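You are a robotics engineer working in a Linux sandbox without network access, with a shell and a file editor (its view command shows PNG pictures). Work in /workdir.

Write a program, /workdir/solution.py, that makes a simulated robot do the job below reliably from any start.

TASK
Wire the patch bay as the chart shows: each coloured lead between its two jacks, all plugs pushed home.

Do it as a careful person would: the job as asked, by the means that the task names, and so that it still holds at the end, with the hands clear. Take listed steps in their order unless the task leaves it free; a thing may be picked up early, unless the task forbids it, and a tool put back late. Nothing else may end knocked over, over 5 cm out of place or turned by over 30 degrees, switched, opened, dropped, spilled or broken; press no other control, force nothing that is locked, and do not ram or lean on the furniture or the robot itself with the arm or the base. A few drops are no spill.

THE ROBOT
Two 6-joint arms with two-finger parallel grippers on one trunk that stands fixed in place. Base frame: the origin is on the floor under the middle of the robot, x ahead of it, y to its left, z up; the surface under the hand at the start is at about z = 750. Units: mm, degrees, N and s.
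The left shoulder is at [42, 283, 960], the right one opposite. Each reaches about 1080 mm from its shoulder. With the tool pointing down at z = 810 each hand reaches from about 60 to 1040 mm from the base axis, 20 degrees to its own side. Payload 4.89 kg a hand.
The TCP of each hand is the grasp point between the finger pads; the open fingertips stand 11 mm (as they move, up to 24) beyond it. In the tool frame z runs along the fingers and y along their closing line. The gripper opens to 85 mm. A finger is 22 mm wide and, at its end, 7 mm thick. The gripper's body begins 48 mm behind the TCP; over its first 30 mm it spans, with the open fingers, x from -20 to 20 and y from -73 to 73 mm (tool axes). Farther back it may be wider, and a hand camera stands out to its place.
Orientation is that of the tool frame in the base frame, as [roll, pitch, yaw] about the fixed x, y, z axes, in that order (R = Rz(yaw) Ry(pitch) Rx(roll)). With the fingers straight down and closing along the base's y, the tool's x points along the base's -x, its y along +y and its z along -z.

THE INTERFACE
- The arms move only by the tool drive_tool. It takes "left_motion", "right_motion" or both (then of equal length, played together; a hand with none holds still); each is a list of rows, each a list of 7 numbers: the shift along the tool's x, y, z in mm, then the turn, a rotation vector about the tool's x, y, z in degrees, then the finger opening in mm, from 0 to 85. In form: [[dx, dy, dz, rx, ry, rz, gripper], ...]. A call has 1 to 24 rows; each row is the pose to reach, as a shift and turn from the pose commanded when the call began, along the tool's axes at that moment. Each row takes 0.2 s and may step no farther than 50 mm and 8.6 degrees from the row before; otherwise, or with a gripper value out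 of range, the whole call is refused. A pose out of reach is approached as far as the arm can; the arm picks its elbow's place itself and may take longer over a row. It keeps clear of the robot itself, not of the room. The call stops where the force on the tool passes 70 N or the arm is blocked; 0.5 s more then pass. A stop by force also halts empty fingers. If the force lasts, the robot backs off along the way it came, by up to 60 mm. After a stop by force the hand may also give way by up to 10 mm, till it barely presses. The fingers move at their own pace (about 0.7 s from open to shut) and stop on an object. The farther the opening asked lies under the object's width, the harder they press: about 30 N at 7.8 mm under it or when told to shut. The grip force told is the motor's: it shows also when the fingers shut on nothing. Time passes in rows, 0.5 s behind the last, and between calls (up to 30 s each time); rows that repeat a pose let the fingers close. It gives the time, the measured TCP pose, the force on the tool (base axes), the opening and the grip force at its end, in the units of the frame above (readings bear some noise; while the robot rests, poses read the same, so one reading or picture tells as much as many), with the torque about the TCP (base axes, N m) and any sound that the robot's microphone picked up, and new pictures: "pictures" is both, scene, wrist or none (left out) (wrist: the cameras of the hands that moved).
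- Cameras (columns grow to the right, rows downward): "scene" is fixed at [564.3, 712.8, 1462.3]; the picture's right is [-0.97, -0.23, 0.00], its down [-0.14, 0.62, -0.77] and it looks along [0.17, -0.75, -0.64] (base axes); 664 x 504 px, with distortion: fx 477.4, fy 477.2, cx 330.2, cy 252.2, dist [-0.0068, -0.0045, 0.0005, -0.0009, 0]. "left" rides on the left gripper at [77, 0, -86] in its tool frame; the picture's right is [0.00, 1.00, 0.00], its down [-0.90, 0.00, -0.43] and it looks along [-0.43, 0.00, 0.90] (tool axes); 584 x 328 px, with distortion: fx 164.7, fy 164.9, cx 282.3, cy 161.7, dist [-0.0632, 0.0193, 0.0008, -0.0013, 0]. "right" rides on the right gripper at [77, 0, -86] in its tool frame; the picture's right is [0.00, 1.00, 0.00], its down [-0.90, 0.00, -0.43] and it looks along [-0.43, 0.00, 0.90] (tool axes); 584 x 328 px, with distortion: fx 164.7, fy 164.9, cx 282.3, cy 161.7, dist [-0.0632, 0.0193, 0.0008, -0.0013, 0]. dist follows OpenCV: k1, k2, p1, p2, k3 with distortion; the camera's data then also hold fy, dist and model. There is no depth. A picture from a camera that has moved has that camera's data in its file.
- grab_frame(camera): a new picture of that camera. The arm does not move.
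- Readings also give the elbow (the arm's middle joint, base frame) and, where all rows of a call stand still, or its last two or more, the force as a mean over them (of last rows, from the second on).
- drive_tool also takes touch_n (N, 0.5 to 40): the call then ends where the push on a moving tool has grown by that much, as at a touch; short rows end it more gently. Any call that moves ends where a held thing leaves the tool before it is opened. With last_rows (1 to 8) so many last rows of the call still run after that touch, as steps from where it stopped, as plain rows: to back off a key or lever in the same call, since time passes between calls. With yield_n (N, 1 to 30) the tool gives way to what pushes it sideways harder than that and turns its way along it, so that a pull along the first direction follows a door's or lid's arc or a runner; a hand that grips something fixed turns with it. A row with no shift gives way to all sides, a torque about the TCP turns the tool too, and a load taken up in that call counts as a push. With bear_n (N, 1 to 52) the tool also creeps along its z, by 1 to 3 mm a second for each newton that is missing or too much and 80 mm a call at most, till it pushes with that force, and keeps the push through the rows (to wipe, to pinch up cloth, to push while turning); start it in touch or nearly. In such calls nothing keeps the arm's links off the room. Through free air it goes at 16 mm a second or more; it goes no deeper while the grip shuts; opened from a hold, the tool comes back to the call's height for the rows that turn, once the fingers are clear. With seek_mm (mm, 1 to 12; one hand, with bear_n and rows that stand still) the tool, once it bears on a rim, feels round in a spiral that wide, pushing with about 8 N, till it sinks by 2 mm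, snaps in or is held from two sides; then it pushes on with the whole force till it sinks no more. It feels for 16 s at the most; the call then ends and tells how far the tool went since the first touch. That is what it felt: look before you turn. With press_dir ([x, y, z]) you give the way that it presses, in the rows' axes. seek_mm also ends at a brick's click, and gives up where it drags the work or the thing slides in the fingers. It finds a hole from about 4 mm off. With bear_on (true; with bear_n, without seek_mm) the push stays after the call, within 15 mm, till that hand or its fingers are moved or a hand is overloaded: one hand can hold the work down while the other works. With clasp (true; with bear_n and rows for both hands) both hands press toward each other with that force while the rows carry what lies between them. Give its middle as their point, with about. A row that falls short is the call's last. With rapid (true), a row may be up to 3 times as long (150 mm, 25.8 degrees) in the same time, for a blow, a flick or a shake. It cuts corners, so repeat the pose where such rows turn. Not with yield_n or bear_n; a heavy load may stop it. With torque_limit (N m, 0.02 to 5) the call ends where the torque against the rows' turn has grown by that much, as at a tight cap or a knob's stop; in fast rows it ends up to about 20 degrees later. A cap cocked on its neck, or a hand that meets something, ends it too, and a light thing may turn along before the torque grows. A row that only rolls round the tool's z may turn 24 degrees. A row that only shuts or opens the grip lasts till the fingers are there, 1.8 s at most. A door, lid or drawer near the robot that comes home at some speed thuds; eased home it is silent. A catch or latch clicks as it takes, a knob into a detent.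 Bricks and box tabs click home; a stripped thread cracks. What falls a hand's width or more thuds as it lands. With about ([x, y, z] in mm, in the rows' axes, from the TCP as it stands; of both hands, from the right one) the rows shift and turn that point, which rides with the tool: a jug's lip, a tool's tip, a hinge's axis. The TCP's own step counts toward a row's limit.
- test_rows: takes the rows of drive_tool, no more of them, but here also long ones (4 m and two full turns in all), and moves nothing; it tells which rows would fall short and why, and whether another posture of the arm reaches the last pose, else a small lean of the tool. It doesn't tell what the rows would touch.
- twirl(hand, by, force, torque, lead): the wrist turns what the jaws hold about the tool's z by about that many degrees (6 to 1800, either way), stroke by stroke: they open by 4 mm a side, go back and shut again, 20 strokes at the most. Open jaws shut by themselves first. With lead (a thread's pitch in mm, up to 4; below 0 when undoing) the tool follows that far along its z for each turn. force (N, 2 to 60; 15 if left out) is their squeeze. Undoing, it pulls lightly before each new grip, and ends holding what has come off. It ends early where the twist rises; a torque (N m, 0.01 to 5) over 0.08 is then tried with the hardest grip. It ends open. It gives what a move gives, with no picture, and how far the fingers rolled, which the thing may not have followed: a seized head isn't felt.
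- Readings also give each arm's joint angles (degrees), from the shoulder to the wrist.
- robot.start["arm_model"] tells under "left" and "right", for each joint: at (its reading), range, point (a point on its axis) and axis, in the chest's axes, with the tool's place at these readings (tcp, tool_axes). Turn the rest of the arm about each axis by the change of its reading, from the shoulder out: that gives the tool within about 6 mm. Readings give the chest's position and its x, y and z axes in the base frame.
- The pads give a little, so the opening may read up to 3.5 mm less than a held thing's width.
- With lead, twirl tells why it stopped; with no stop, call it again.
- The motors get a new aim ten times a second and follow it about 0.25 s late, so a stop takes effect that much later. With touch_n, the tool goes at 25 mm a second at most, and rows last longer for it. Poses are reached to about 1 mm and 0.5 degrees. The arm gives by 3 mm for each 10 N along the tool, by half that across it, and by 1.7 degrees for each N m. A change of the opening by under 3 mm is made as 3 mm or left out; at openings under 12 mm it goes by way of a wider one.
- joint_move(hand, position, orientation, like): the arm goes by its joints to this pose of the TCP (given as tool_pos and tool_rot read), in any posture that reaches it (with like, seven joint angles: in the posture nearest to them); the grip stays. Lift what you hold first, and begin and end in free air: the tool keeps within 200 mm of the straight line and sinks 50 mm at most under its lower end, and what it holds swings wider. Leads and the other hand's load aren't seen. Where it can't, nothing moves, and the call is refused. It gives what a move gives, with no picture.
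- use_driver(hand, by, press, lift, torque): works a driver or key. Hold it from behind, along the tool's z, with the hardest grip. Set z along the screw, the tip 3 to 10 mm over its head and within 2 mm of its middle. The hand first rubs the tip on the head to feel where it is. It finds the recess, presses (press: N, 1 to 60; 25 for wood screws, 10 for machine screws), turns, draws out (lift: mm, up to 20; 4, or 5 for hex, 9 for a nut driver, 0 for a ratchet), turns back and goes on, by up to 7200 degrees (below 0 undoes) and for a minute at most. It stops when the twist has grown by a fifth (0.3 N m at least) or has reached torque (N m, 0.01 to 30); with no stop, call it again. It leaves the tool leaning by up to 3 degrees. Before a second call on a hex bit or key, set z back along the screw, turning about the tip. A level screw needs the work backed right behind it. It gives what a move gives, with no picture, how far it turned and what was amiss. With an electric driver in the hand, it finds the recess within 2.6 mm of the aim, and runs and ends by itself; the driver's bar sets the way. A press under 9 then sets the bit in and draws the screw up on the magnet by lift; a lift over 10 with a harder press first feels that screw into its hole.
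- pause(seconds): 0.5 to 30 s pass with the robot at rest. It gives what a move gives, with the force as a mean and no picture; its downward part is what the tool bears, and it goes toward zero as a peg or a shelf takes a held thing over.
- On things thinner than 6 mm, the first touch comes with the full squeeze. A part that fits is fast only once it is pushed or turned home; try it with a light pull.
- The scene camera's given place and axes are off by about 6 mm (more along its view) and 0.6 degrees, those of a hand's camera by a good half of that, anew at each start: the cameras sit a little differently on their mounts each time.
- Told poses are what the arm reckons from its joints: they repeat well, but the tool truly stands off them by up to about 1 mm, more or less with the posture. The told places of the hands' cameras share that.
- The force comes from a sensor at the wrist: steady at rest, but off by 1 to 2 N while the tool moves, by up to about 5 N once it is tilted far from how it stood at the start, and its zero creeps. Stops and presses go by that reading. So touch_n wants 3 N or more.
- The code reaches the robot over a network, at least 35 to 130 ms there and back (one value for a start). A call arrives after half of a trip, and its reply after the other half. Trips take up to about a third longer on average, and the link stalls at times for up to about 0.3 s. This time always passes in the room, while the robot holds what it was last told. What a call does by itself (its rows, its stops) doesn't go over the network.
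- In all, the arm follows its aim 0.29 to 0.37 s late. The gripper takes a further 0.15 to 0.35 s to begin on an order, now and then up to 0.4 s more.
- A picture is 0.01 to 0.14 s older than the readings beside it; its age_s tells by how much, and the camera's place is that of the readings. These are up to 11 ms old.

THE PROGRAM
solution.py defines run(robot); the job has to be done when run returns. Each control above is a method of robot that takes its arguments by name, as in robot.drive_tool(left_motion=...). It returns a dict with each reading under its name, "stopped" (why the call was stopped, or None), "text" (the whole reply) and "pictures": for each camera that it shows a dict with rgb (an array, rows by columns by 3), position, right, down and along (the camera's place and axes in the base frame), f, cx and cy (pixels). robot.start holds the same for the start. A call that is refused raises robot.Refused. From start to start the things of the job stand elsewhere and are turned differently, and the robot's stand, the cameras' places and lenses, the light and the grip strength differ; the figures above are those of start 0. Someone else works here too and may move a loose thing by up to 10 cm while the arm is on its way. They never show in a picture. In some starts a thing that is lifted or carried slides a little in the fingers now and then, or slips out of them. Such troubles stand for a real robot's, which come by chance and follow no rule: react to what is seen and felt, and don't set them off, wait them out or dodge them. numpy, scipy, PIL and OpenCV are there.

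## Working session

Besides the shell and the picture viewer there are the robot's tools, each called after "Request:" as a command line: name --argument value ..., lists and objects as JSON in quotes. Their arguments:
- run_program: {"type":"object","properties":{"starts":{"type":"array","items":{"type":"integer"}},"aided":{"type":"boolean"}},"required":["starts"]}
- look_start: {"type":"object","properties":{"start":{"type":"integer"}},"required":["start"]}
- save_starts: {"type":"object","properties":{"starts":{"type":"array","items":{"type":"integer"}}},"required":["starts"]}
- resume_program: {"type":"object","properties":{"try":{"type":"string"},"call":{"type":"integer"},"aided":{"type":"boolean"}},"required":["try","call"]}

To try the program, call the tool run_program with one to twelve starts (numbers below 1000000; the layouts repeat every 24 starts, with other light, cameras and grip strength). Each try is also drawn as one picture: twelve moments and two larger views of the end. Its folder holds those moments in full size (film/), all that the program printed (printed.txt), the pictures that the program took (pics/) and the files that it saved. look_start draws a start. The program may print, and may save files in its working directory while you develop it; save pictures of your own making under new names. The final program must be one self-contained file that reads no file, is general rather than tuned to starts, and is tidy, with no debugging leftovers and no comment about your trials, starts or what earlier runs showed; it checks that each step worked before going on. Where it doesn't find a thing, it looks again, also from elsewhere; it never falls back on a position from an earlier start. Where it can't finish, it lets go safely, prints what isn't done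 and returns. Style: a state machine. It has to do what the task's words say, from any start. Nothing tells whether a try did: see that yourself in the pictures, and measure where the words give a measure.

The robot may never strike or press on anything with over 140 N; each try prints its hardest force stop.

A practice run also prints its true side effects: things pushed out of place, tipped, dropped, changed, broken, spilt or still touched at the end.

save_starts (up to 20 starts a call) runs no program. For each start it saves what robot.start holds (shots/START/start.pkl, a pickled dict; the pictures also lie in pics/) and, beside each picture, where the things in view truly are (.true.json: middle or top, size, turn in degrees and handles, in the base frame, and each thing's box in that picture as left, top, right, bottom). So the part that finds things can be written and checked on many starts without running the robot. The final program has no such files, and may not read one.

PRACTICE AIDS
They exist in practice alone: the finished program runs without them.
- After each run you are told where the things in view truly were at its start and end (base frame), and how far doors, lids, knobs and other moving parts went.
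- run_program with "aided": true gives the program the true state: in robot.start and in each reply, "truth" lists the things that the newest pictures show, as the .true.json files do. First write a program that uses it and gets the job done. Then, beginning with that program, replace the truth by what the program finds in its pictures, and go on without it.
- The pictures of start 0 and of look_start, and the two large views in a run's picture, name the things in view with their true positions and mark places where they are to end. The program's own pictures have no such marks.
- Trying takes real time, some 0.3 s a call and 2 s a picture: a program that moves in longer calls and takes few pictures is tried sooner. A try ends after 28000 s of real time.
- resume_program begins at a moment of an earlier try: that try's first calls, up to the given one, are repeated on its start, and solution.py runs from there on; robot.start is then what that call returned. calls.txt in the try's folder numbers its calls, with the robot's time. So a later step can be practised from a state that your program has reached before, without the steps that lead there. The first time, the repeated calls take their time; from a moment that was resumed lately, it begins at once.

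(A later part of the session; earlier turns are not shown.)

Request:
run_program --starts '[200,201,202,203,204,207]' --aided true

```text
start 200: the program ran to its end; ended at 456 s after 236 calls; force stops 0; side effects: red patch a is still touched; picture: runs/031_start200/film.png
truly, at the start (base frame, mm): red lead middle [596.0, 72.0, 762.0]; red plug middle [609.0, 164.0, 757.0], turned 161.0 degrees; red plug middle [647.0, 152.0, 757.0], turned 161.0 degrees; blue lead middle [868.0, -486.0, 762.0]; blue plug middle [952.0, -524.0, 757.0], turned 55.0 degrees; blue plug middle [930.0, -557.0, 757.0], turned 55.0 degrees; yellow lead middle [879.0, -455.0, 761.0]; yellow plug middle [961.0, -411.0, 757.0], turned 107.0 degrees; yellow plug middle [973.0, -449.0, 757.0], turned 108.0 degrees; green lead middle [882.0, 303.0, 762.0]; green plug middle [790.0, 285.0, 757.0], turned -91.0 degrees; green plug middle [790.0, 325.0, 757.0], turned -91.0 degrees; white lead middle [944.0, 237.0, 762.0]; white plug middle [881.0, 168.0, 757.0], turned -54.0 degrees; white plug middle [857.0, 201.0, 757.0], turned -54.0 degrees; purple lead middle [700.0, -352.0, 762.0]
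truly, at the end (base frame, mm): red lead middle [874.0, 41.0, 1002.0]; red plug middle [912.0, 27.0, 944.0], turned 41.0 degrees; red plug middle [880.0, 39.0, 892.0], turned 44.0 degrees; blue lead middle [868.0, -486.0, 762.0]; blue plug middle [952.0, -524.0, 757.0], turned 55.0 degrees; blue plug middle [930.0, -557.0, 757.0], turned 55.0 degrees; yellow lead middle [879.0, -455.0, 761.0]; yellow plug middle [961.0, -411.0, 757.0], turned 107.0 degrees; yellow plug middle [973.0, -449.0, 757.0], turned 108.0 degrees; green lead middle [882.0, 303.0, 762.0]; green plug middle [790.0, 285.0, 757.0], turned -91.0 degrees; green plug middle [790.0, 325.0, 757.0], turned -91.0 degrees; white lead middle [944.0, 237.0, 762.0]; white plug middle [881.0, 168.0, 757.0], turned -54.0 degrees; white plug middle [857.0, 201.0, 757.0], turned -54.0 degrees; purple lead middle [700.0, -352.0, 762.0]

start 201: the program ran to its end; ended at 665 s after 306 calls; force stops 0; side effects: yellow patch a is still touched; picture: runs/031_start201/film.png
truly, at the start (base frame, mm): red lead middle [682.0, 97.0, 762.0]; red plug middle [667.0, 189.0, 757.0], turned 177.0 degrees; red plug middle [707.0, 188.0, 757.0], turned 177.0 degrees; blue lead middle [734.0, -500.0, 762.0]; blue plug middle [824.0, -524.0, 757.0], turned 64.0 degrees; blue plug middle [807.0, -560.0, 757.0], turned 64.0 degrees; yellow lead middle [826.0, -475.0, 762.0]; yellow plug middle [918.0, -464.0, 757.0], turned 86.0 degrees; yellow plug middle [916.0, -504.0, 757.0], turned 86.0 degrees; green lead middle [932.0, 302.0, 762.0]; green plug middle [840.0, 285.0, 757.0], turned -91.0 degrees; green plug middle [840.0, 325.0, 757.0], turned -91.0 degrees; white lead middle [981.0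, 167.0, 762.0]; white plug middle [902.0, 119.0, 757.0], turned -70.0 degrees; white plug middle [888.0, 156.0, 757.0], turned -70.0 degrees; purple lead middle [754.0, -375.0, 762.0]
truly, at the end (base frame, mm): red lead middle [682.0, 97.0, 762.0]; red plug middle [667.0, 189.0, 757.0], turned 177.0 degrees; red plug middle [707.0, 188.0, 757.0], turned 177.0 degrees; blue lead middle [734.0, -500.0, 762.0]; blue plug middle [824.0, -524.0, 757.0], turned 64.0 degrees; blue plug middle [807.0, -560.0, 757.0], turned 64.0 degrees; yellow lead middle [840.0, -36.0, 960.0]; yellow plug middle [899.0, -49.0, 939.0], turned 81.0 degrees; yellow plug middle [831.0, -47.0, 833.0], turned 43.0 degrees; green lead middle [932.0, 302.0, 762.0]; green plug middle [840.0, 285.0, 757.0], turned -91.0 degrees; green plug middle [840.0, 325.0, 757.0], turned -91.0 degrees; white lead middle [981.0, 167.0, 762.0]; white plug middle [902.0, 119.0, 757.0], turned -70.0 degrees; white plug middle [888.0, 156.0, 757.0], turned -70.0 degrees; purple lead middle [754.0, -375.0, 762.0]

start 202: the program ran to its end; ended at 496 s after 261 calls; force stops 0; side effects: green patch a is still touched; picture: runs/031_start202/film.png
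truly, at the start (base frame, mm): red lead middle [634.0, 230.0, 762.0]; red plug middle [671.0, 315.0, 757.0], turned 145.0 degrees; red plug middle [704.0, 293.0, 757.0], turned 145.0 degrees; blue lead middle [703.0, -617.0, 762.0]; blue plug middle [784.0, -572.0, 757.0], turned 107.0 degrees; blue plug middle [796.0, -610.0, 757.0], turned 107.0 degrees; yellow lead middle [797.0, -501.0, 762.0]; yellow plug middle [889.0, -489.0, 757.0], turned 86.0 degrees; yellow plug middle [887.0, -529.0, 757.0], turned 86.0 degrees; green lead middle [882.0, 253.0, 762.0]; green plug middle [790.0, 235.0, 757.0], turned -91.0 degrees; green plug middle [790.0, 275.0, 757.0], turned -91.0 degrees; white lead middle [988.0, 152.0, 762.0]; white plug middle [898.0, 130.0, 757.0], turned -88.0 degrees; white plug middle [896.0, 170.0, 757.0], turned -88.0 degrees; purple lead middle [785.0, -355.0, 762.0]
truly, at the end (base frame, mm): red lead middle [634.0, 230.0, 762.0]; red plug middle [671.0, 315.0, 757.0], turned 145.0 degrees; red plug middle [704.0, 293.0, 757.0], turned 145.0 degrees; blue lead middle [703.0, -617.0, 762.0]; blue plug middle [784.0, -572.0, 757.0], turned 107.0 degrees; blue plug middle [796.0, -610.0, 757.0], turned 107.0 degrees; yellow lead middle [797.0, -501.0, 762.0]; yellow plug middle [889.0, -489.0, 757.0], turned 86.0 degrees; yellow plug middle [887.0, -529.0, 757.0], turned 86.0 degrees; green lead middle [835.0, -97.0, 990.0]; green plug middle [879.0, -91.0, 938.0], turned 74.0 degrees; green plug middle [841.0, -99.0, 876.0], turned 73.0 degrees; white lead middle [988.0, 152.0, 762.0]; white plug middle [898.0, 130.0, 757.0], turned -88.0 degrees; white plug middle [896.0, 170.0, 757.0], turned -88.0 degrees; purple plug middle [866.0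, -403.0, 757.0], turned 73.0 degrees

start 203: the program ran to its end; ended at 536 s after 258 calls; force stops 0; side effects: white patch a is still touched; picture: runs/031_start203/film.png
truly, at the start (base frame, mm): red lead middle [699.0, 181.0, 762.0]; red plug middle [698.0, 274.0, 757.0], turned 168.0 degrees; red plug middle [737.0, 266.0, 757.0], turned 169.0 degrees; blue lead middle [673.0, -566.0, 762.0]; blue plug middle [755.0, -521.0, 757.0], turned 106.0 degrees; blue plug middle [767.0, -559.0, 757.0], turned 107.0 degrees; yellow lead middle [872.0, -494.0, 762.0]; yellow plug middle [963.0, -473.0, 757.0], turned 91.0 degrees; yellow plug middle [964.0, -513.0, 757.0], turned 91.0 degrees; green lead middle [932.0, 302.0, 762.0]; green plug middle [840.0, 285.0, 757.0], turned -91.0 degrees; green plug middle [840.0, 325.0, 757.0], turned -91.0 degrees; white lead middle [982.0, 212.0, 762.0]; white plug middle [889.0, 198.0, 757.0], turned -93.0 degrees; white plug middle [891.0, 238.0, 757.0], turned -93.0 degrees; purple lead middle [799.0, -348.0, 762.0]
truly, at the end (base frame, mm): red lead middle [699.0, 181.0, 762.0]; red plug middle [698.0, 274.0, 757.0], turned 168.0 degrees; red plug middle [737.0, 266.0, 757.0], turned 169.0 degrees; blue lead middle [673.0, -566.0, 762.0]; blue plug middle [755.0, -521.0, 757.0], turned 106.0 degrees; blue plug middle [767.0, -559.0, 757.0], turned 107.0 degrees; yellow lead middle [872.0, -494.0, 762.0]; yellow plug middle [963.0, -473.0, 757.0], turned 91.0 degrees; yellow plug middle [964.0, -513.0, 757.0], turned 91.0 degrees; green lead middle [932.0, 303.0, 761.0]; green plug middle [840.0, 285.0, 757.0], turned -91.0 degrees; green plug middle [840.0, 325.0, 757.0], turned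 -91.0 degrees; white lead middle [862.0, -108.0, 983.0]; white plug middle [913.0, -99.0, 943.0], turned 71.0 degrees; white plug middle [862.0, -111.0, 862.0], turned 73.0 degrees; purple lead middle [799.0, -348.0, 762.0]

start 204: the program ran to its end; ended at 521 s after 259 calls; force stops 0; side effects: blue patch a is still touched; picture: runs/031_start204/film.png
truly, at the start (base frame, mm): red lead middle [622.0, 89.0, 762.0]; red plug middle [645.0, 179.0, 757.0], turned 154.0 degrees; red plug middle [681.0, 162.0, 757.0], turned 154.0 degrees; blue lead middle [847.0, -494.0, 762.0]; blue plug middle [940.0, -487.0, 757.0], turned 83.0 degrees; blue plug middle [936.0, -526.0, 757.0], turned 83.0 degrees; yellow lead middle [655.0, -484.0, 762.0]; yellow plug middle [748.0, -483.0, 757.0], turned 79.0 degrees; yellow plug middle [741.0, -522.0, 757.0], turned 79.0 degrees; green lead middle [790.0, 276.0, 762.0]; green plug middle [699.0, 261.0, 757.0], turned -92.0 degrees; green plug middle [699.0, 301.0, 757.0], turned -92.0 degrees; white lead middle [964.0, 157.0, 762.0]; white plug middle [874.0, 136.0, 757.0], turned -88.0 degrees; white plug middle [872.0, 176.0, 757.0], turned -88.0 degrees; purple lead middle [698.0, -344.0, 762.0]
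truly, at the end (base frame, mm): red lead middle [622.0, 89.0, 762.0]; red plug middle [645.0, 179.0, 757.0], turned 154.0 degrees; red plug middle [681.0, 162.0, 757.0], turned 154.0 degrees; blue lead middle [872.0, 4.0, 992.0]; blue plug middle [916.0, -11.0, 943.0], turned 54.0 degrees; blue plug middle [880.0, -4.0, 878.0], turned 49.0 degrees; yellow lead middle [655.0, -484.0, 762.0]; yellow plug middle [748.0, -483.0, 757.0], turned 79.0 degrees; yellow plug middle [741.0, -522.0, 757.0], turned 79.0 degrees; green lead middle [790.0, 276.0, 762.0]; green plug middle [699.0, 261.0, 757.0], turned -92.0 degrees; green plug middle [699.0, 301.0, 757.0], turned -92.0 degrees; white lead middle [964.0, 157.0, 762.0]; white plug middle [874.0, 136.0, 757.0], turned -88.0 degrees; white plug middle [872.0, 176.0, 757.0], turned -88.0 degrees; purple lead middle [698.0, -344.0, 762.0]

start 207: the program ran to its end; ended at 832 s after 409 calls; force stops 0; side effects: white patch a is still touched; picture: runs/031_start207/film.png
truly, at the start (base frame, mm): red lead middle [691.0, 167.0, 754.0]; red plug middle [683.0, 260.0, 757.0], turned 172.0 degrees; red plug middle [723.0, 256.0, 757.0], turned 174.0 degrees; blue lead middle [696.0, -539.0, 761.0]; blue plug middle [786.0, -517.0, 757.0], turned 97.0 degrees; blue plug middle [789.0, -557.0, 757.0], turned 93.0 degrees; yellow lead middle [796.0, -515.0, 757.0]; yellow plug middle [876.0, -465.0, 757.0], turned 109.0 degrees; yellow plug middle [890.0, -502.0, 757.0], turned 110.0 degrees; green lead middle [882.0, 302.0, 762.0]; green plug middle [790.0, 285.0, 757.0], turned -91.0 degrees; green plug middle [790.0, 325.0, 757.0], turned -91.0 degrees; white lead middle [827.0,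 105.0, 758.0]; white plug middle [739.0, 139.0, 757.0], turned -130.0 degrees; white plug middle [761.0, 173.0, 757.0], turned -123.0 degrees; purple lead middle [622.0, -376.0, 762.0]
truly, at the end (base frame, mm): red lead middle [691.0, 167.0, 754.0]; red plug middle [683.0, 260.0, 757.0], turned 171.0 degrees; red plug middle [723.0, 256.0, 757.0], turned 173.0 degrees; blue lead middle [696.0, -539.0, 761.0]; blue plug middle [786.0, -517.0, 757.0], turned 97.0 degrees; yellow lead middle [796.0, -515.0, 757.0]; yellow plug middle [890.0, -502.0, 757.0], turned 110.0 degrees; green lead middle [882.0, 302.0, 762.0]; green plug middle [790.0, 285.0, 757.0], turned -91.0 degrees; green plug middle [790.0, 325.0, 757.0], turned -91.0 degrees; white lead middle [800.0, -124.0, 978.0]; white plug middle [855.0, -127.0, 941.0], turned 83.0 degrees; white plug middle [796.0, -127.0, 856.0], turned 69.0 degrees; purple lead middle [622.0, -376.0, 762.0]; purple plug middle [704.0, -332.0, 757.0], turned 107.0 degrees; purple plug middle [716.0, -370.0, 757.0], turned 107.0 degrees
```

```bash
cd /workdir; for s in 200 201 202 203 204 207; do echo == $s; grep -E "JACK|TRIAL|SETBACK|CRASH" runs/031_start$s/log.txt | cut -c1-210; done
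```

```text
== 200
[ 135.6 c55 p23] JACK red (1, 0)
[ 161.2 c70 p30] TRIAL (4.0, 9.0) e0 [ 4.8 -1.9 -4.5] e1 [-0.6 -1.8 -0.5] | [-2. -3. -0.] 13 said False | [ -0. -15.   0.] 15 miss
[ 187.6 c85 p37] TRIAL (2.5, 9.0) e0 [ 1.3 -3.  -2.4] e1 [-2.3 -2.9  0.3] | [ 2. -1. -5.] 11 said True | [ 2. -5. -9.] 5 CAPT
[ 213.9 c100 p44] TRIAL (5.5, 9.0) e0 [ 3.1  0.5 -2.8] e1 [-3.6  0.6  2.1] | [ 3. -2. -6.] 10 said True | [ 2. -3. -9.] 4 CAPT
[ 240.3 c115 p51] TRIAL (1.0, 9.0) e0 [ 2.7 -0.3 -2. ] e1 [-2.3 -0.3  1.7] | [ 7.  1. -0.] 10 said False | [ 8. -4.  0.] 7 miss
[ 266.8 c130 p58] TRIAL (4.0, 9.0) e0 [ 2.7 -0.7 -2.6] e1 [-3.2 -0.6  1.8] | [ 2. -1. -5.] 12 said True | [ 1. -4. -9.] 5 CAPT
[ 293.2 c145 p65] TRIAL (2.5, 9.0) e0 [-0.1  0.8 -1.1] e1 [-3.9  0.8  1.8] | [ 2. -1. -5.] 11 said True | [ 2. -5. -9.] 5 CAPT
[ 319.4 c160 p72] TRIAL (5.5, 9.0) e0 [ 4.2 -3.2 -5.4] e1 [-3.1 -3.1  0.2] | [ 3. -2. -5.] 12 said True | [ 2. -3. -9.] 5 CAPT
[ 347.0 c175 p79] TRIAL (1.0, 9.0) e0 [ 5.3  0.1 -5.5] e1 [ 20.5  -0.  -17.1] | [-22.   3.   7.] 11 said True | [-11. -19.   0.] 21 miss
[ 373.8 c190 p86] TRIAL (4.0, 9.0) e0 [-1.8 -0.7 -0.2] e1 [-12.8  -0.7   8.3] | [ 3. -1. -7.] 9 said True | [ 3. -4. -8.] 6 CAPT
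[ 400.3 c205 p93] TRIAL (2.5, 9.0) e0 [ 3.8 -0.1 -5.5] e1 [-3.3  0.   0. ] | [ 2. -1. -5.] 12 said True | [ 2. -3. -9.] 5 CAPT
[ 426.9 c220 p100] TRIAL (5.5, 9.0) e0 [ 0.7 -2.3 -1.3] e1 [-4.7 -2.3  2.9] | [10. -2. -0.] 11 said False | [ 10. -12.   1.] 10 miss
[ 453.4 c235 p107] TRIAL (1.0, 9.0) e0 [ 3.3 -2.4 -3.4] e1 [-5.1 -2.3  3. ] | [ 8.  4. -0.] 10 said False | [ 9. -7. -0.] 12 miss
== 201
[ 191.6 c73 p28] JACK yellow (1, 2)
[ 218.8 c88 p35] TRIAL (4.0, 9.0) e0 [ 9.9 -0.2 -6.9] e1 [ 4.4 -0.3 -3. ] | [-8. -1. -0.] 18 said False | [-14. -10.   1.] 47 miss
[ 228.6 c96 p39] SETBACK the hanging plug has caught on something
[ 313.4 c125 p47] JACK yellow (1, 2)
[ 341.0 c140 p54] TRIAL (4.0, 9.0) e0 [ 7.9 -0.8 -9.2] e1 [-1.6 -0.7  1.2] | [ 1. -2. -5.] 15 said False | [ 1. -2. -5.] 15 CAPT
[ 370.9 c155 p61] TRIAL (2.5, 9.0) e0 [-1.3  6.2  7.8] e1 [ 7.9  6.1 -2.8] | [-2. -8.  1.] 17 said False | [ -4. -12.   1.] 33 miss
[ 399.1 c170 p68] TRIAL (5.5, 9.0) e0 [ 0.6 -1.4 -0.9] e1 [-1.4 -1.4  1.3] | [-9. -5.  0.] 20 said True | [ -8. -11.   0.] 37 miss
[ 429.5 c185 p75] TRIAL (1.0, 9.0) e0 [ 0.3  1.2 -2.7] e1 [ 13.    1.2 -17.3] | [-13.   3.   7.] 15 said True | [-12.  -6.   1.] 41 miss
[ 458.6 c200 p82] TRIAL (4.0, 9.0) e0 [ 3.7  0.9 -5.6] e1 [ 1.1  0.9 -2.7] | [-12.  -1.   0.] 20 said True | [-41.   4.  -1.] 58 miss
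[ 487.7 c215 p89] TRIAL (2.5, 9.0) e0 [  7.4  -1.6 -11.7] e1 [ 2.3 -1.7 -5.8] | [1. 5. 0.] 16 said False | [ -9. -13.   1.] 42 miss
[ 516.6 c230 p96] TRIAL (5.5, 9.0) e0 [ 5.7 -1.8 -9.9] e1 [-2.2 -1.8 -0.9] | [ 1. -2. -5.] 15 said True | [ 1. -2. -5.] 15 CAPT
[ 546.0 c245 p103] TRIAL (1.0, 9.0) e0 [ 3.2 -2.6 -3.8] e1 [-1.3 -2.6  1.2] | [ 0. -2. -5.] 16 said True | [ 0. -2. -5.] 16 CAPT
[ 574.9 c260 p110] TRIAL (4.0, 9.0) e0 [ 7.4 -2.9 -6.8] e1 [-2.3 -2.8  4. ] | [-6.  1.  0.] 20 said True | [-6. -8.  1.] 41 miss
[ 603.9 c275 p117] TRIAL (2.5, 9.0) e0 [ 1.2 -5.6 -5.1] e1 [-5.  -5.6  1.9] | [7. 7. 1.] 17 said False | [ 7. -2.  1.] 35 miss
[ 632.8 c290 p124] TRIAL (5.5, 9.0) e0 [ 6.5  3.9 -7.8] e1 [-4.1  3.9  4.3] | [  4. -10.  -0.] 18 said False | [  5. -15.   1.] 38 miss
[ 662.3 c305 p131] TRIAL (1.0, 9.0) e0 [ 4.8 -0.4 -7. ] e1 [-1.5 -0.3  0.4] | [ 0. -3. -5.] 17 said False | [ 0. -3. -5.] 17 CAPT
== 202
[ 185.8 c80 p31] JACK green (1, 3)
[ 210.6 c95 p38] TRIAL (4.0, 9.0) e0 [ 3.5 -1.1 -3.2] e1 [ 0.5 -1.1 -1. ] | [-0. -3. -5.] 11 said False | [-0. -3. -9.] 2 CAPT
[ 236.2 c110 p45] TRIAL (2.5, 9.0) e0 [-2.1 -0.6  1.5] e1 [ 1.7 -0.7 -1.2] | [-0. -2. -6.] 10 said True | [-0. -3. -9.] 2 CAPT
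[ 261.5 c125 p52] TRIAL (5.5, 9.0) e0 [ 1.4 -1.4  0.4] e1 [-0.  -1.4  1.4] | [ 1. -3. -5.] 10 said False | [-0. -3. -9.] 2 CAPT
[ 287.4 c140 p59] TRIAL (1.0, 9.0) e0 [-1.2 -2.8  2.4] e1 [ 0.3 -2.8  1.3] | [-0. -3. -5.] 11 said False | [-0. -2. -9.] 2 CAPT
[ 313.2 c155 p66] TRIAL (4.0, 9.0) e0 [-3.1 -2.2  1.8] e1 [ 0.8 -2.2 -1.2] | [ 7. -3.  0.] 9 said False | [  3. -11.  -0.] 10 miss
[ 338.9 c170 p73] TRIAL (2.5, 9.0) e0 [ 2.4 -1.  -2.4] e1 [ 0.5 -1.  -1. ] | [ 1. -2. -5.] 11 said True | [ 0. -3. -9.] 2 CAPT
[ 365.0 c185 p80] TRIAL (5.5, 9.0) e0 [ 2.6  2.4 -1.5] e1 [ 1.   2.4 -0.3] | [ 0. -2. -5.] 10 said True | [ 0. -2. -9.] 2 CAPT
[ 390.9 c200 p87] TRIAL (1.0, 9.0) e0 [0.3 1.  1.5] e1 [1.4 1.  0.7] | [-9. -1.  0.] 14 said True | [-12. -13.  -0.] 17 miss
[ 416.5 c215 p94] TRIAL (4.0, 9.0) e0 [ 0.1 -5.7  1.5] e1 [-0.9 -5.7  2.2] | [ 0. -2. -5.] 11 said True | [-0. -3. -9.] 2 CAPT
[ 442.4 c230 p101] TRIAL (2.5, 9.0) e0 [-0.2 -2.4 -0.3] e1 [-1.  -2.4  0.3] | [7. 2. 0.] 8 said False | [ -8. -13.   0.] 15 miss
[ 467.9 c245 p108] TRIAL (5.5, 9.0) e0 [ 0.2 -6.9  1.1] e1 [ 0.3 -7.   1. ] | [-3.  4. -0.] 12 said False | [-0. -3. -9.] 2 CAPT
[ 493.5 c260 p115] TRIAL (1.0, 9.0) e0 [ 2.3  1.6 -1.6] e1 [ 1.7  1.6 -1.2] | [-4. -1. -0.] 12 said False | [-0. -2. -9.] 2 CAPT
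== 203
[ 198.1 c77 p28] JACK white (1, 4)
[ 224.9 c92 p35] TRIAL (4.0, 9.0) e0 [ 5.  -1.  -4.9] e1 [-2.9 -1.   1.2] | [ 1. -2. -5.] 12 said True | [ 2. -2. -7.] 9 CAPT
[ 252.3 c107 p42] TRIAL (2.5, 9.0) e0 [ 3.2 -2.8 -2.5] e1 [-3.8 -2.8  3.5] | [ 2. -1. -5.] 12 said True | [ 2. -2. -7.] 8 CAPT
[ 279.8 c122 p49] TRIAL (5.5, 9.0) e0 [ 1.8 -0.7 -2.3] e1 [ 4.9 -0.7 -5. ] | [-14. -11.   1.] 16 said True | [ 2. -1. -9.] 5 CAPT
[ 307.3 c137 p56] TRIAL (1.0, 9.0) e0 [ 1.6  3.7 10.2] e1 [-7.   3.7 17.3] | [ 11. -10.  -0.] 13 said True | [ 12. -16.  -0.] 10 miss
[ 334.4 c152 p63] TRIAL (4.0, 9.0) e0 [ 4.   0.7 -6.3] e1 [-2.   0.7 -0.7] | [ -4. -11.   0.] 16 said False | [ -0. -21.   0.] 20 miss
[ 362.8 c167 p70] TRIAL (2.5, 9.0) e0 [ 1.6 -1.5 -5.3] e1 [ 0.3 -1.4 -4. ] | [-5.  3. -0.] 13 said True | [ 2. -1. -7.] 8 CAPT
[ 390.6 c182 p77] TRIAL (5.5, 9.0) e0 [-4.8  0.7 -0.8] e1 [-2.4  0.7 -3.1] | [ 1. -1. -5.] 11 said True | [ 1. -1. -8.] 6 CAPT
[ 419.1 c197 p84] TRIAL (1.0, 9.0) e0 [-3.1 -0.7 -2.2] e1 [ 2.2 -0.8 -7.3] | [-4.  1. -0.] 12 said True | [-2. -9.  0.] 16 miss
[ 446.9 c212 p91] TRIAL (4.0, 9.0) e0 [ 4.8 -1.4 -8. ] e1 [-3.9 -1.3  0.3] | [ 2. -1. -5.] 12 said True | [ 2. -1. -7.] 8 CAPT
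[ 474.9 c227 p98] TRIAL (2.5, 9.0) e0 [ 3.4  1.8 -6.9] e1 [-4.5  1.9  0.6] | [10.  6.  0.] 9 said False | [10. -6.  1.] 17 miss
[ 503.5 c242 p105] TRIAL (5.5, 9.0) e0 [-1.7 -0.7 -1.1] e1 [ 1.4 -0.8 -4.1] | [-1. -5.  0.] 14 said False | [  1. -12.   0.] 15 miss
[ 533.1 c257 p112] TRIAL (1.0, 9.0) e0 [-15.5  -6.7  17.1] e1 [-1.3 -6.8  3.4] | [ 2.  5. -0.] 13 said False | [ 3. -9.  1.] 22 miss
== 204
[ 202.7 c78 p28] JACK blue (1, 0)
[ 228.7 c93 p35] TRIAL (4.0, 9.0) e0 [ 4.5 -0.5 -2.2] e1 [-2.8 -0.6  2. ] | [ 1.  1. -0.] 11 said False | [-14. -10.   0.] 7 miss
[ 255.1 c108 p42] TRIAL (2.5, 9.0) e0 [-1.6 -1.4  2.2] e1 [ 2.1 -1.4  0.1] | [-8.  5. -0.] 12 said True | [-17.  -4.  -0.] 12 miss
[ 280.9 c123 p49] TRIAL (5.5, 9.0) e0 [ 2.  -1.  -0.5] e1 [ 5.5 -0.9 -2.6] | [-7.  0. -0.] 12 said True | [-15.  -8.   0.] 9 miss
[ 307.8 c138 p56] TRIAL (1.0, 9.0) e0 [-3.8 -0.4  3.8] e1 [-13.1  -0.6   9.1] | [21.  3.  0.] 8 said False | [ -4. -17.   0.] 16 miss
[ 334.1 c153 p63] TRIAL (4.0, 9.0) e0 [ 2.2 -4.2  0.1] e1 [ 3.8 -4.2 -0.8] | [-7.  0. -0.] 13 said True | [-15.  -7.   0.] 9 miss
[ 360.3 c168 p70] TRIAL (2.5, 9.0) e0 [ 4.2 -0.5  0.3] e1 [ 2.9 -0.6  1.1] | [ 0. -3. -8.] 7 said True | [-2. -2. -9.] 2 CAPT
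[ 386.3 c183 p77] TRIAL (5.5, 9.0) e0 [ 0.8 -5.1 -1.4] e1 [-0.6 -5.2 -0.5] | [ 0. -2. -5.] 12 said True | [-2. -2. -9.] 2 CAPT
[ 412.5 c198 p84] TRIAL (1.0, 9.0) e0 [ 5.1 -5.8 -3.2] e1 [-0.9 -5.8  0.6] | [ 0. -2. -5.] 12 said True | [-2. -1. -9.] 2 CAPT
[ 439.0 c213 p91] TRIAL (4.0, 9.0) e0 [ 3.9 -5.1 -2. ] e1 [-3.1 -5.1  2.4] | [ 1. -3. -5.] 13 said True | [-2. -1. -9.] 2 CAPT
[ 465.5 c228 p98] TRIAL (2.5, 9.0) e0 [ 5.3 -4.9 -3.2] e1 [-4.6 -5.   3.1] | [ 1. -2. -5.] 13 said True | [-2. -2. -9.] 2 CAPT
[ 491.6 c243 p105] TRIAL (5.5, 9.0) e0 [ 7.2 -3.  -3.8] e1 [-5.6 -3.2  4.3] | [14.  7.  0.] 8 said False | [-4. -6.  1.] 17 miss
[ 518.4 c258 p112] TRIAL (1.0, 9.0) e0 [-2.1 -0.6  2.1] e1 [-0.2 -0.6  0.9] | [ 1. -2. -5.] 11 said True | [-2. -1. -9.] 2 CAPT
== 207
[ 194.4 c79 p28] JACK white (1, 4)
[ 220.5 c94 p35] TRIAL (4.0, 9.0) e0 [-0.7  0.5 -0.2] e1 [-4.5  0.5  2.5] | [ 1. -2. -6.] 10 said True | [ 1. -1. -9.] 1 CAPT
[ 246.8 c109 p42] TRIAL (2.5, 9.0) e0 [-0.6 -0.1 -2.5] e1 [-3.9 -0.1 -0. ] | [ 1. -2. -7.] 9 said True | [ 1. -1. -9.] 1 CAPT
[ 256.0 c117 p46] SETBACK the hanging plug has caught on something
[ 336.3 c146 p54] JACK white (1, 4)
[ 362.5 c161 p61] TRIAL (4.0, 9.0) e0 [ 2.8  2.8 -6. ] e1 [-2.6  2.8 -1.8] | [ 2. -1. -7.] 9 said True | [ 1. -1. -9.] 1 CAPT
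[ 388.9 c176 p68] TRIAL (2.5, 9.0) e0 [-2.8 -0.9 -0.6] e1 [-3.5 -0.9 -0. ] | [3. 3. 1.] 10 said False | [2. 1. 0.] 4 miss
[ 415.0 c191 p75] TRIAL (5.5, 9.0) e0 [ 1.2  0.2 -2.8] e1 [-4.7  0.2  1.8] | [ 6. -4. -0.] 10 said False | [ -3. -10.   0.] 8 miss
[ 424.2 c199 p79] SETBACK the hanging plug has caught on something
[ 509.2 c228 p87] JACK white (1, 4)
[ 535.0 c243 p94] TRIAL (4.0, 9.0) e0 [ 4.2  7.3 -5.5] e1 [-3.   7.3  0.5] | [ 1. -2. -7.] 9 said True | [ 1. -1. -9.] 1 CAPT
[ 561.5 c258 p101] TRIAL (2.5, 9.0) e0 [-3.2 -2.8 -1.6] e1 [-6.2 -2.8  1. ] | [ 1. -1. -6.] 10 said True | [ 1. -1. -9.] 1 CAPT
[ 587.6 c273 p108] TRIAL (5.5, 9.0) e0 [-1.8  0.8  0. ] e1 [-11.8   0.8   8.5] | [ 1. -0. -7.] 7 said True | [ 1. -1. -9.] 1 CAPT
[ 614.3 c288 p115] TRIAL (1.0, 9.0) e0 [-1.5 -2.8 -4. ] e1 [-8.8 -2.8  2.5] | [ 2. -2. -5.] 11 said True | [ 1. -1. -9.] 1 CAPT
[ 640.8 c303 p122] TRIAL (4.0, 9.0) e0 [ 2.9  0.6 -7.4] e1 [-6.9  0.6  1.3] | [ 2. -1. -5.] 11 said True | [ 1. -1. -9.] 1 CAPT
[ 667.5 c318 p129] TRIAL (2.5, 9.0) e0 [-0.3 -0.9 -2.2] e1 [-6.8 -0.9  3.6] | [9. 1. 1.] 10 said False | [8. 2. 0.] 1 miss
[ 694.3 c333 p136] TRIAL (5.5, 9.0) e0 [-2.6  0.5 -1.5] e1 [-7.2  0.5  2.5] | [11.  1.  0.] 9 said False | [ 7. -0.  0.] 3 miss
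[ 721.2 c348 p143] TRIAL (1.0, 9.0) e0 [-1.2 -4.6 -2.7] e1 [-6.  -4.6  1.5] | [ 4. -7.  0.] 14 said False | [ 3. -7.  0.] 2 miss
[ 748.3 c363 p150] TRIAL (4.0, 9.0) e0 [-1.1  2.2 -1. ] e1 [-5.5  2.2  2.9] | [ 1. -7.  0.] 14 said False | [ 1. -6.  0.] 3 miss
[ 775.2 c378 p157] TRIAL (2.5, 9.0) e0 [ 1.1  1.5 -7. ] e1 [ 2.   1.5 -7.8] | [-0. -4. -0.] 10 said True | [ 2. -0. -9.] 1 CAPT
[ 802.1 c393 p164] TRIAL (5.5, 9.0) e0 [-1.4 -0.7 -2.9] e1 [-3.9 -0.7 -0.7] | [ 5.  5. -0.] 10 said False | [ 4. -1.  0.] 4 miss
[ 829.1 c408 p171] TRIAL (1.0, 9.0) e0 [-4.5  2.5 -0.6] e1 [-5.6  2.5  0.4] | [ 2. -1. -5.] 10 said True | [ 1.  0. -9.] 1 CAPT
```

```bash
cd /workdir && cat tmp/pm.py; cat tmp/dev.py; cat parts/c_view.py; python3 tmp/pm.py 3 1 031s200/27 28 30 031s203/32 33 35 031s204/39 40 42
```

```text
import sys; sys.path.insert(0,'/workdir/tmp')
from mont import *
import glob,os
# pm.py ncol scale RUN/N[:crop] ...
nc=int(sys.argv[1]); sc=float(sys.argv[2]); ims=[]
for a in sys.argv[3:]:
    if '/' in a: r,n=a.split('/')
    else: n=a
    run=glob.glob('/workdir/runs/'+r.replace('s','_start'))[0]
    crop=None
    if ':' in n: n,c=n.split(':'); crop=list(map(int,c.split(',')))
    f=f'{run}/d/o{int(n[1:]):03d}.jpg' if n[0]=='o' else f'{run}/d/{int(n):03d}.png'
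    if not os.path.exists(f): f=f'{run}/d/{int(n.lstrip("o")):03d}.png'
    i=cv2.imread(f); s=sc
    if crop: i=i[crop[1]:crop[3],crop[0]:crop[2]]; s=sc*min(584/i.shape[1],328/i.shape[0])
    elif i.shape[0]>400: s=sc*.8
    i=cv2.resize(i,None,fx=s,fy=s,interpolation=cv2.INTER_CUBIC if s>1 else cv2.INTER_AREA); cv2.putText(i,r+'/'+n,(5,18),0,0.6,(0,255,255),2); ims.append(i)
cv2.imwrite('/workdir/tmp/v.png',mont(ims,nc))

# ------------------------------------------------------------------- pictures

MAT_TINT = np.array([0.905, 1.0, 0.81])
HUES = {"red": (3, 9), "orange": (25, 8), "yellow": (47, 10), "green": (135, 22),
        "blue": (218, 20), "purple": (278, 25)}
COLOURS = list(HUES) + ["white"]
CAMERA_AXES = spin([0.0, -CAMERA_TILT, 0.0]) @ np.array([[0, -1.0, 0], [1, 0, 0], [0, 0, 1]])


def mat_pixels(rgb, slack=0.13):
    """Which colours are the mat's, but for a cast of at most the slack between red and blue."""
    red, green, blue = np.moveaxis(np.log((rgb + 0.005) / MAT_TINT), -1, 0)
    return (np.abs(red - blue) < slack) & (np.abs(green - (red + blue) / 2) < 0.075) & (rgb[..., 1] > 0.14) & (rgb[..., 1] < 0.82)


class Camera:
    """What is learnt of one camera: its colour cast and how it truly sits on its mount."""

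    def __init__(self, name, picture):
        self.name = name
        self.mount = np.zeros(6)
        self.gain, self.mat_level, self.mat_share = np.ones(3, np.float32), 0.45, 0.0
        ahead = np.arange(500.0, 950.0, 10.0)[:, None, None] * heading(np.arange(-30.0, 31.0)) + UP * TABLE_Z
        colours = View(self, picture).sample(ahead, cv2.blur(picture["rgb"].astype(np.float32) / 255, (7, 7)))
        if (mat := mat_pixels(colours, 0.6)).sum() > 50:
            self.gain, self.mat_share = self.gain_for(colours[mat]), 0.0
        self.balance(picture["rgb"])

    @staticmethod
    def gain_for(mat):
        return (MAT_TINT / np.median(mat / mat[:, 1:2], axis=0)).astype(np.float32)

    def balance(self, rgb):
        smooth = cv2.blur(rgb.astype(np.float32) / 255, (7, 7))
        mat = mat_pixels(smooth * self.gain)
        if mat.mean() > 0.05:
            self.mat_level = float(np.median(smooth[mat][:, 1]))
            if mat.mean() > 0.6 * self.mat_share:
                self.gain, self.mat_share = self.gain_for(smooth[mat]), max(mat.mean(), self.mat_share)


class View:
    """One picture, with its geometry and the colours found in it."""

    def __init__(self, camera, picture, opening=None):
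        self.camera = camera
        camera.balance(picture["rgb"])
        self.rgb = picture["rgb"].astype(np.float32) / 255 * camera.gain
        self.mat_level = camera.mat_level
        self.grey = self.rgb.mean(-1)
        self.hsv = cv2.cvtColor(cv2.GaussianBlur(self.rgb, (0, 0), 0.6), cv2.COLOR_RGB2HSV)
        self.told_place = np.array(picture["position"], float)
        self.told_axes = frame(picture["along"], picture["right"])
        self.focal = np.array([picture["f"], picture.get("fy", picture["f"])], float)
        self.centre = np.array([picture["cx"], picture["cy"]], float)
        self.dist = np.array(picture.get("dist", np.zeros(5)), float)
        self.masks, self.layers = {}, {}
        self.on_chart = self.on_bay = np.zeros(self.grey.shape, np.float32)
        self.clear = np.ones(self.grey.shape, np.float32)
        if opening is not None:
            self._blank_fingers(opening)

    def _blank_fingers(self, opening):
        axes, place = CAMERA_AXES @ spin(self.camera.mount[3:]), CAMERA_AT + CAMERA_AXES @ self.camera.mount[:3]
        blocked = np.zeros(self.grey.shape, np.uint8)
        for part in hand_parts(opening):
            local = (part - place) @ axes
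            local[:, 2] = np.maximum(local[:, 2], 12.0)
            corners = local[:, :2] / local[:, 2:]
            corners = np.where(np.linalg.norm(corners, axis=1, keepdims=True) < 2, self._pixels(local),
                               self.centre + 0.95 * self.focal * corners)
            cv2.fillConvexPoly(blocked, cv2.convexHull(corners.round().astype(np.int32)), 1)
        dark = cv2.dilate((self.hsv[..., 2] < 0.22).astype(np.uint8), np.ones((3, 3), np.uint8))
        blocked = cv2.erode(blocked, np.ones((5, 5), np.uint8)) | cv2.dilate(blocked, np.ones((9, 9), np.uint8)) & dark
        self.clear[blocked > 0] = 0.0

    def pose(self, mount=None):
        mount = self.camera.mount if mount is None else mount
        return self.told_place + self.told_axes @ mount[:3], self.told_axes @ spin(mount[3:])

    def _pixels(self, local):
        xy = np.clip(local[..., :2] / np.maximum(local[..., 2:], 1e-3), -2.6, 2.6)
        x, y = xy[..., 0], xy[..., 1]
        k1, k2, p1, p2, k3 = self.dist
        r = x * x + y * y
        scale = np.maximum(1 + r * (k1 + r * (k2 + r * k3)), 0.8)
        bent = np.stack([x * scale + 2 * p1 * x * y + p2 * (r + 2 * x * x),
                         y * scale + p1 * (r + 2 * y * y) + 2 * p2 * x * y], -1)
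        return np.where(local[..., 2:] > 1.0, bent * self.focal + self.centre, -1e4)

    def project(self, points, mount=None):
        place, axes = self.pose(mount)
        return self._pixels((np.asarray(points, float) - place) @ axes)

    def cover(self, points, border=2):
        """The pixels that a convex body with these points on it covers."""
        place, axes = self.pose()
        local = (points - place) @ axes
        local = local[np.linalg.norm(local[:, :2], axis=1) < 2.6 * local[:, 2]]
        covered = np.zeros(self.grey.shape, np.uint8)
        if len(local) > 2:
            cv2.fillConvexPoly(covered, cv2.convexHull(self._pixels(local).round().astype(np.int32)), 1)
        return cv2.dilate(covered, np.ones((2 * border + 1,) * 2, np.uint8)).astype(np.float32)

    def sample(self, points, *images):
        """The images' values where the points show; 0 outside the picture."""
        uv = self.project(points).astype(np.float32)
        shape, count = uv.shape[:-1], uv[..., 0].size
        uv = np.pad(uv.reshape(-1, 2), ((0, -count % 256), (0, 0))).reshape(-1, 256, 2)
        values = [cv2.remap(image, uv, None, cv2.INTER_LINEAR).reshape((-1,) + image.shape[2:])[:count]
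                  .reshape(shape + image.shape[2:]) for image in images]
        return values[0] if len(values) == 1 else values

    def core_hue(self):
        """The hue of the most vivid pixels nearby; the blurred edge of one lead may have the hue of another."""
        weight = (self.hsv[..., 1:2] * self.hsv[..., 2:] ** 0.5) ** 5 + 1e-7
        vivid = cv2.GaussianBlur(self.rgb * weight, (0, 0), 1.0) / cv2.GaussianBlur(weight, (0, 0), 1.0)[..., None]
        return cv2.cvtColor(vivid, cv2.COLOR_RGB2HSV)[..., 0]

    def mask(self, colour):
        """How well each pixel fits a lead's colour, from 0 to 1."""
        if colour not in self.masks:
            hue, saturation, value = np.moveaxis(self.hsv, -1, 0)
            if colour == "shaded white":
                red, green, blue = np.moveaxis(cv2.GaussianBlur(self.rgb, (0, 0), 0.8) + 0.002, -1, 0)
                fit = (ramp(np.abs(red / green - 1.03), 0.1, 0.05) * ramp(np.abs(blue / red - 0.89), 0.11, 0.06)
                       * ramp(green / self.mat_level, 0.35, 0.55))
                fit = np.maximum(fit, self.mask("white"))
            elif colour == "white":
                red, green, blue = np.moveaxis(cv2.GaussianBlur(self.rgb, (0, 0), 0.6), -1, 0)
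                level = np.minimum(np.minimum(red, green), blue) / self.mat_level
                above = cv2.morphologyEx(level, cv2.MORPH_TOPHAT, cv2.getStructuringElement(cv2.MORPH_ELLIPSE, (29, 29)))
                greenness = 1 - (red + blue) / np.maximum(2 * green, 0.02)
                fit = ramp(above, 0.15, 0.55) * ramp(saturation, 0.32, 0.22) * ramp(greenness, 0.125, 0.085)
            else:
                middle, width = HUES[colour]
                chroma = saturation * value / (value + 0.03)
                off = np.maximum(np.abs(wrap(hue - middle)), np.abs(wrap(self.core_hue - middle)))
                fit = ramp(off, 1.5 * width, width) * ramp(value, 0.05, 0.11)
                fit = fit * (ramp(chroma, 0.26, 0.46) if colour == "green" else ramp(chroma, 0.16, 0.46))
            self.masks[colour] = fit.astype(np.float32)
        return self.masks[colour]

    def layer(self, colour, low=False):
        """A colour's mask and where it can be trusted; `low` is for things on the table, which the bay may hide."""
        if (colour, low) not in self.layers:
            others = np.max([self.mask(other) for other in HUES if other != colour], axis=0)
            solid = cv2.erode(others, np.ones((3, 3), np.uint8))
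            known = self.clear * (1 - self.on_chart) * (1 - low * self.on_bay) * ramp(solid, 0.9, 0.6)
            own = self.mask("shaded white" if colour == "white" and not low else colour)
            self.layers[colour, low] = np.dstack([cv2.GaussianBlur(own, (0, 0), 0.7), known]).astype(np.float32)
        return self.layers[colour, low]

    def shades(self):
        """Brightness and tint, scaled so that a step of 1 is a clear edge; then how white a pixel is, and whether it shows."""
        red, green, blue = np.moveaxis(np.log(cv2.GaussianBlur(self.rgb, (0, 0), 0.6) + 0.03), -1, 0)
        tints = cv2.GaussianBlur(np.dstack([red - blue, red + blue - 2 * green]), (0, 0), 0.8)
        white = (ramp(np.abs(tints[..., 0] - 0.06), 0.26, 0.14) * ramp(np.abs(tints[..., 1] + 0.04), 0.22, 0.12)
                 * ramp(self.grey / self.mat_level, 0.35, 0.6))
        return np.dstack([3.0 * green, 6.0 * tints, white * self.clear]).astype(np.float32)


def plane_grid(centre, axes, half, step):
    """Points on a plane; the first index runs along axes[:, 0], the second along axes[:, 1]."""
    a, b = (np.arange(-round(h / step), round(h / step) + 1) * step for h in half)
    return centre + a[:, None, None] * axes[:, 0] + b[None, :, None] * axes[:, 1]
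cat: tmp/dev.py: No such file or directory
```

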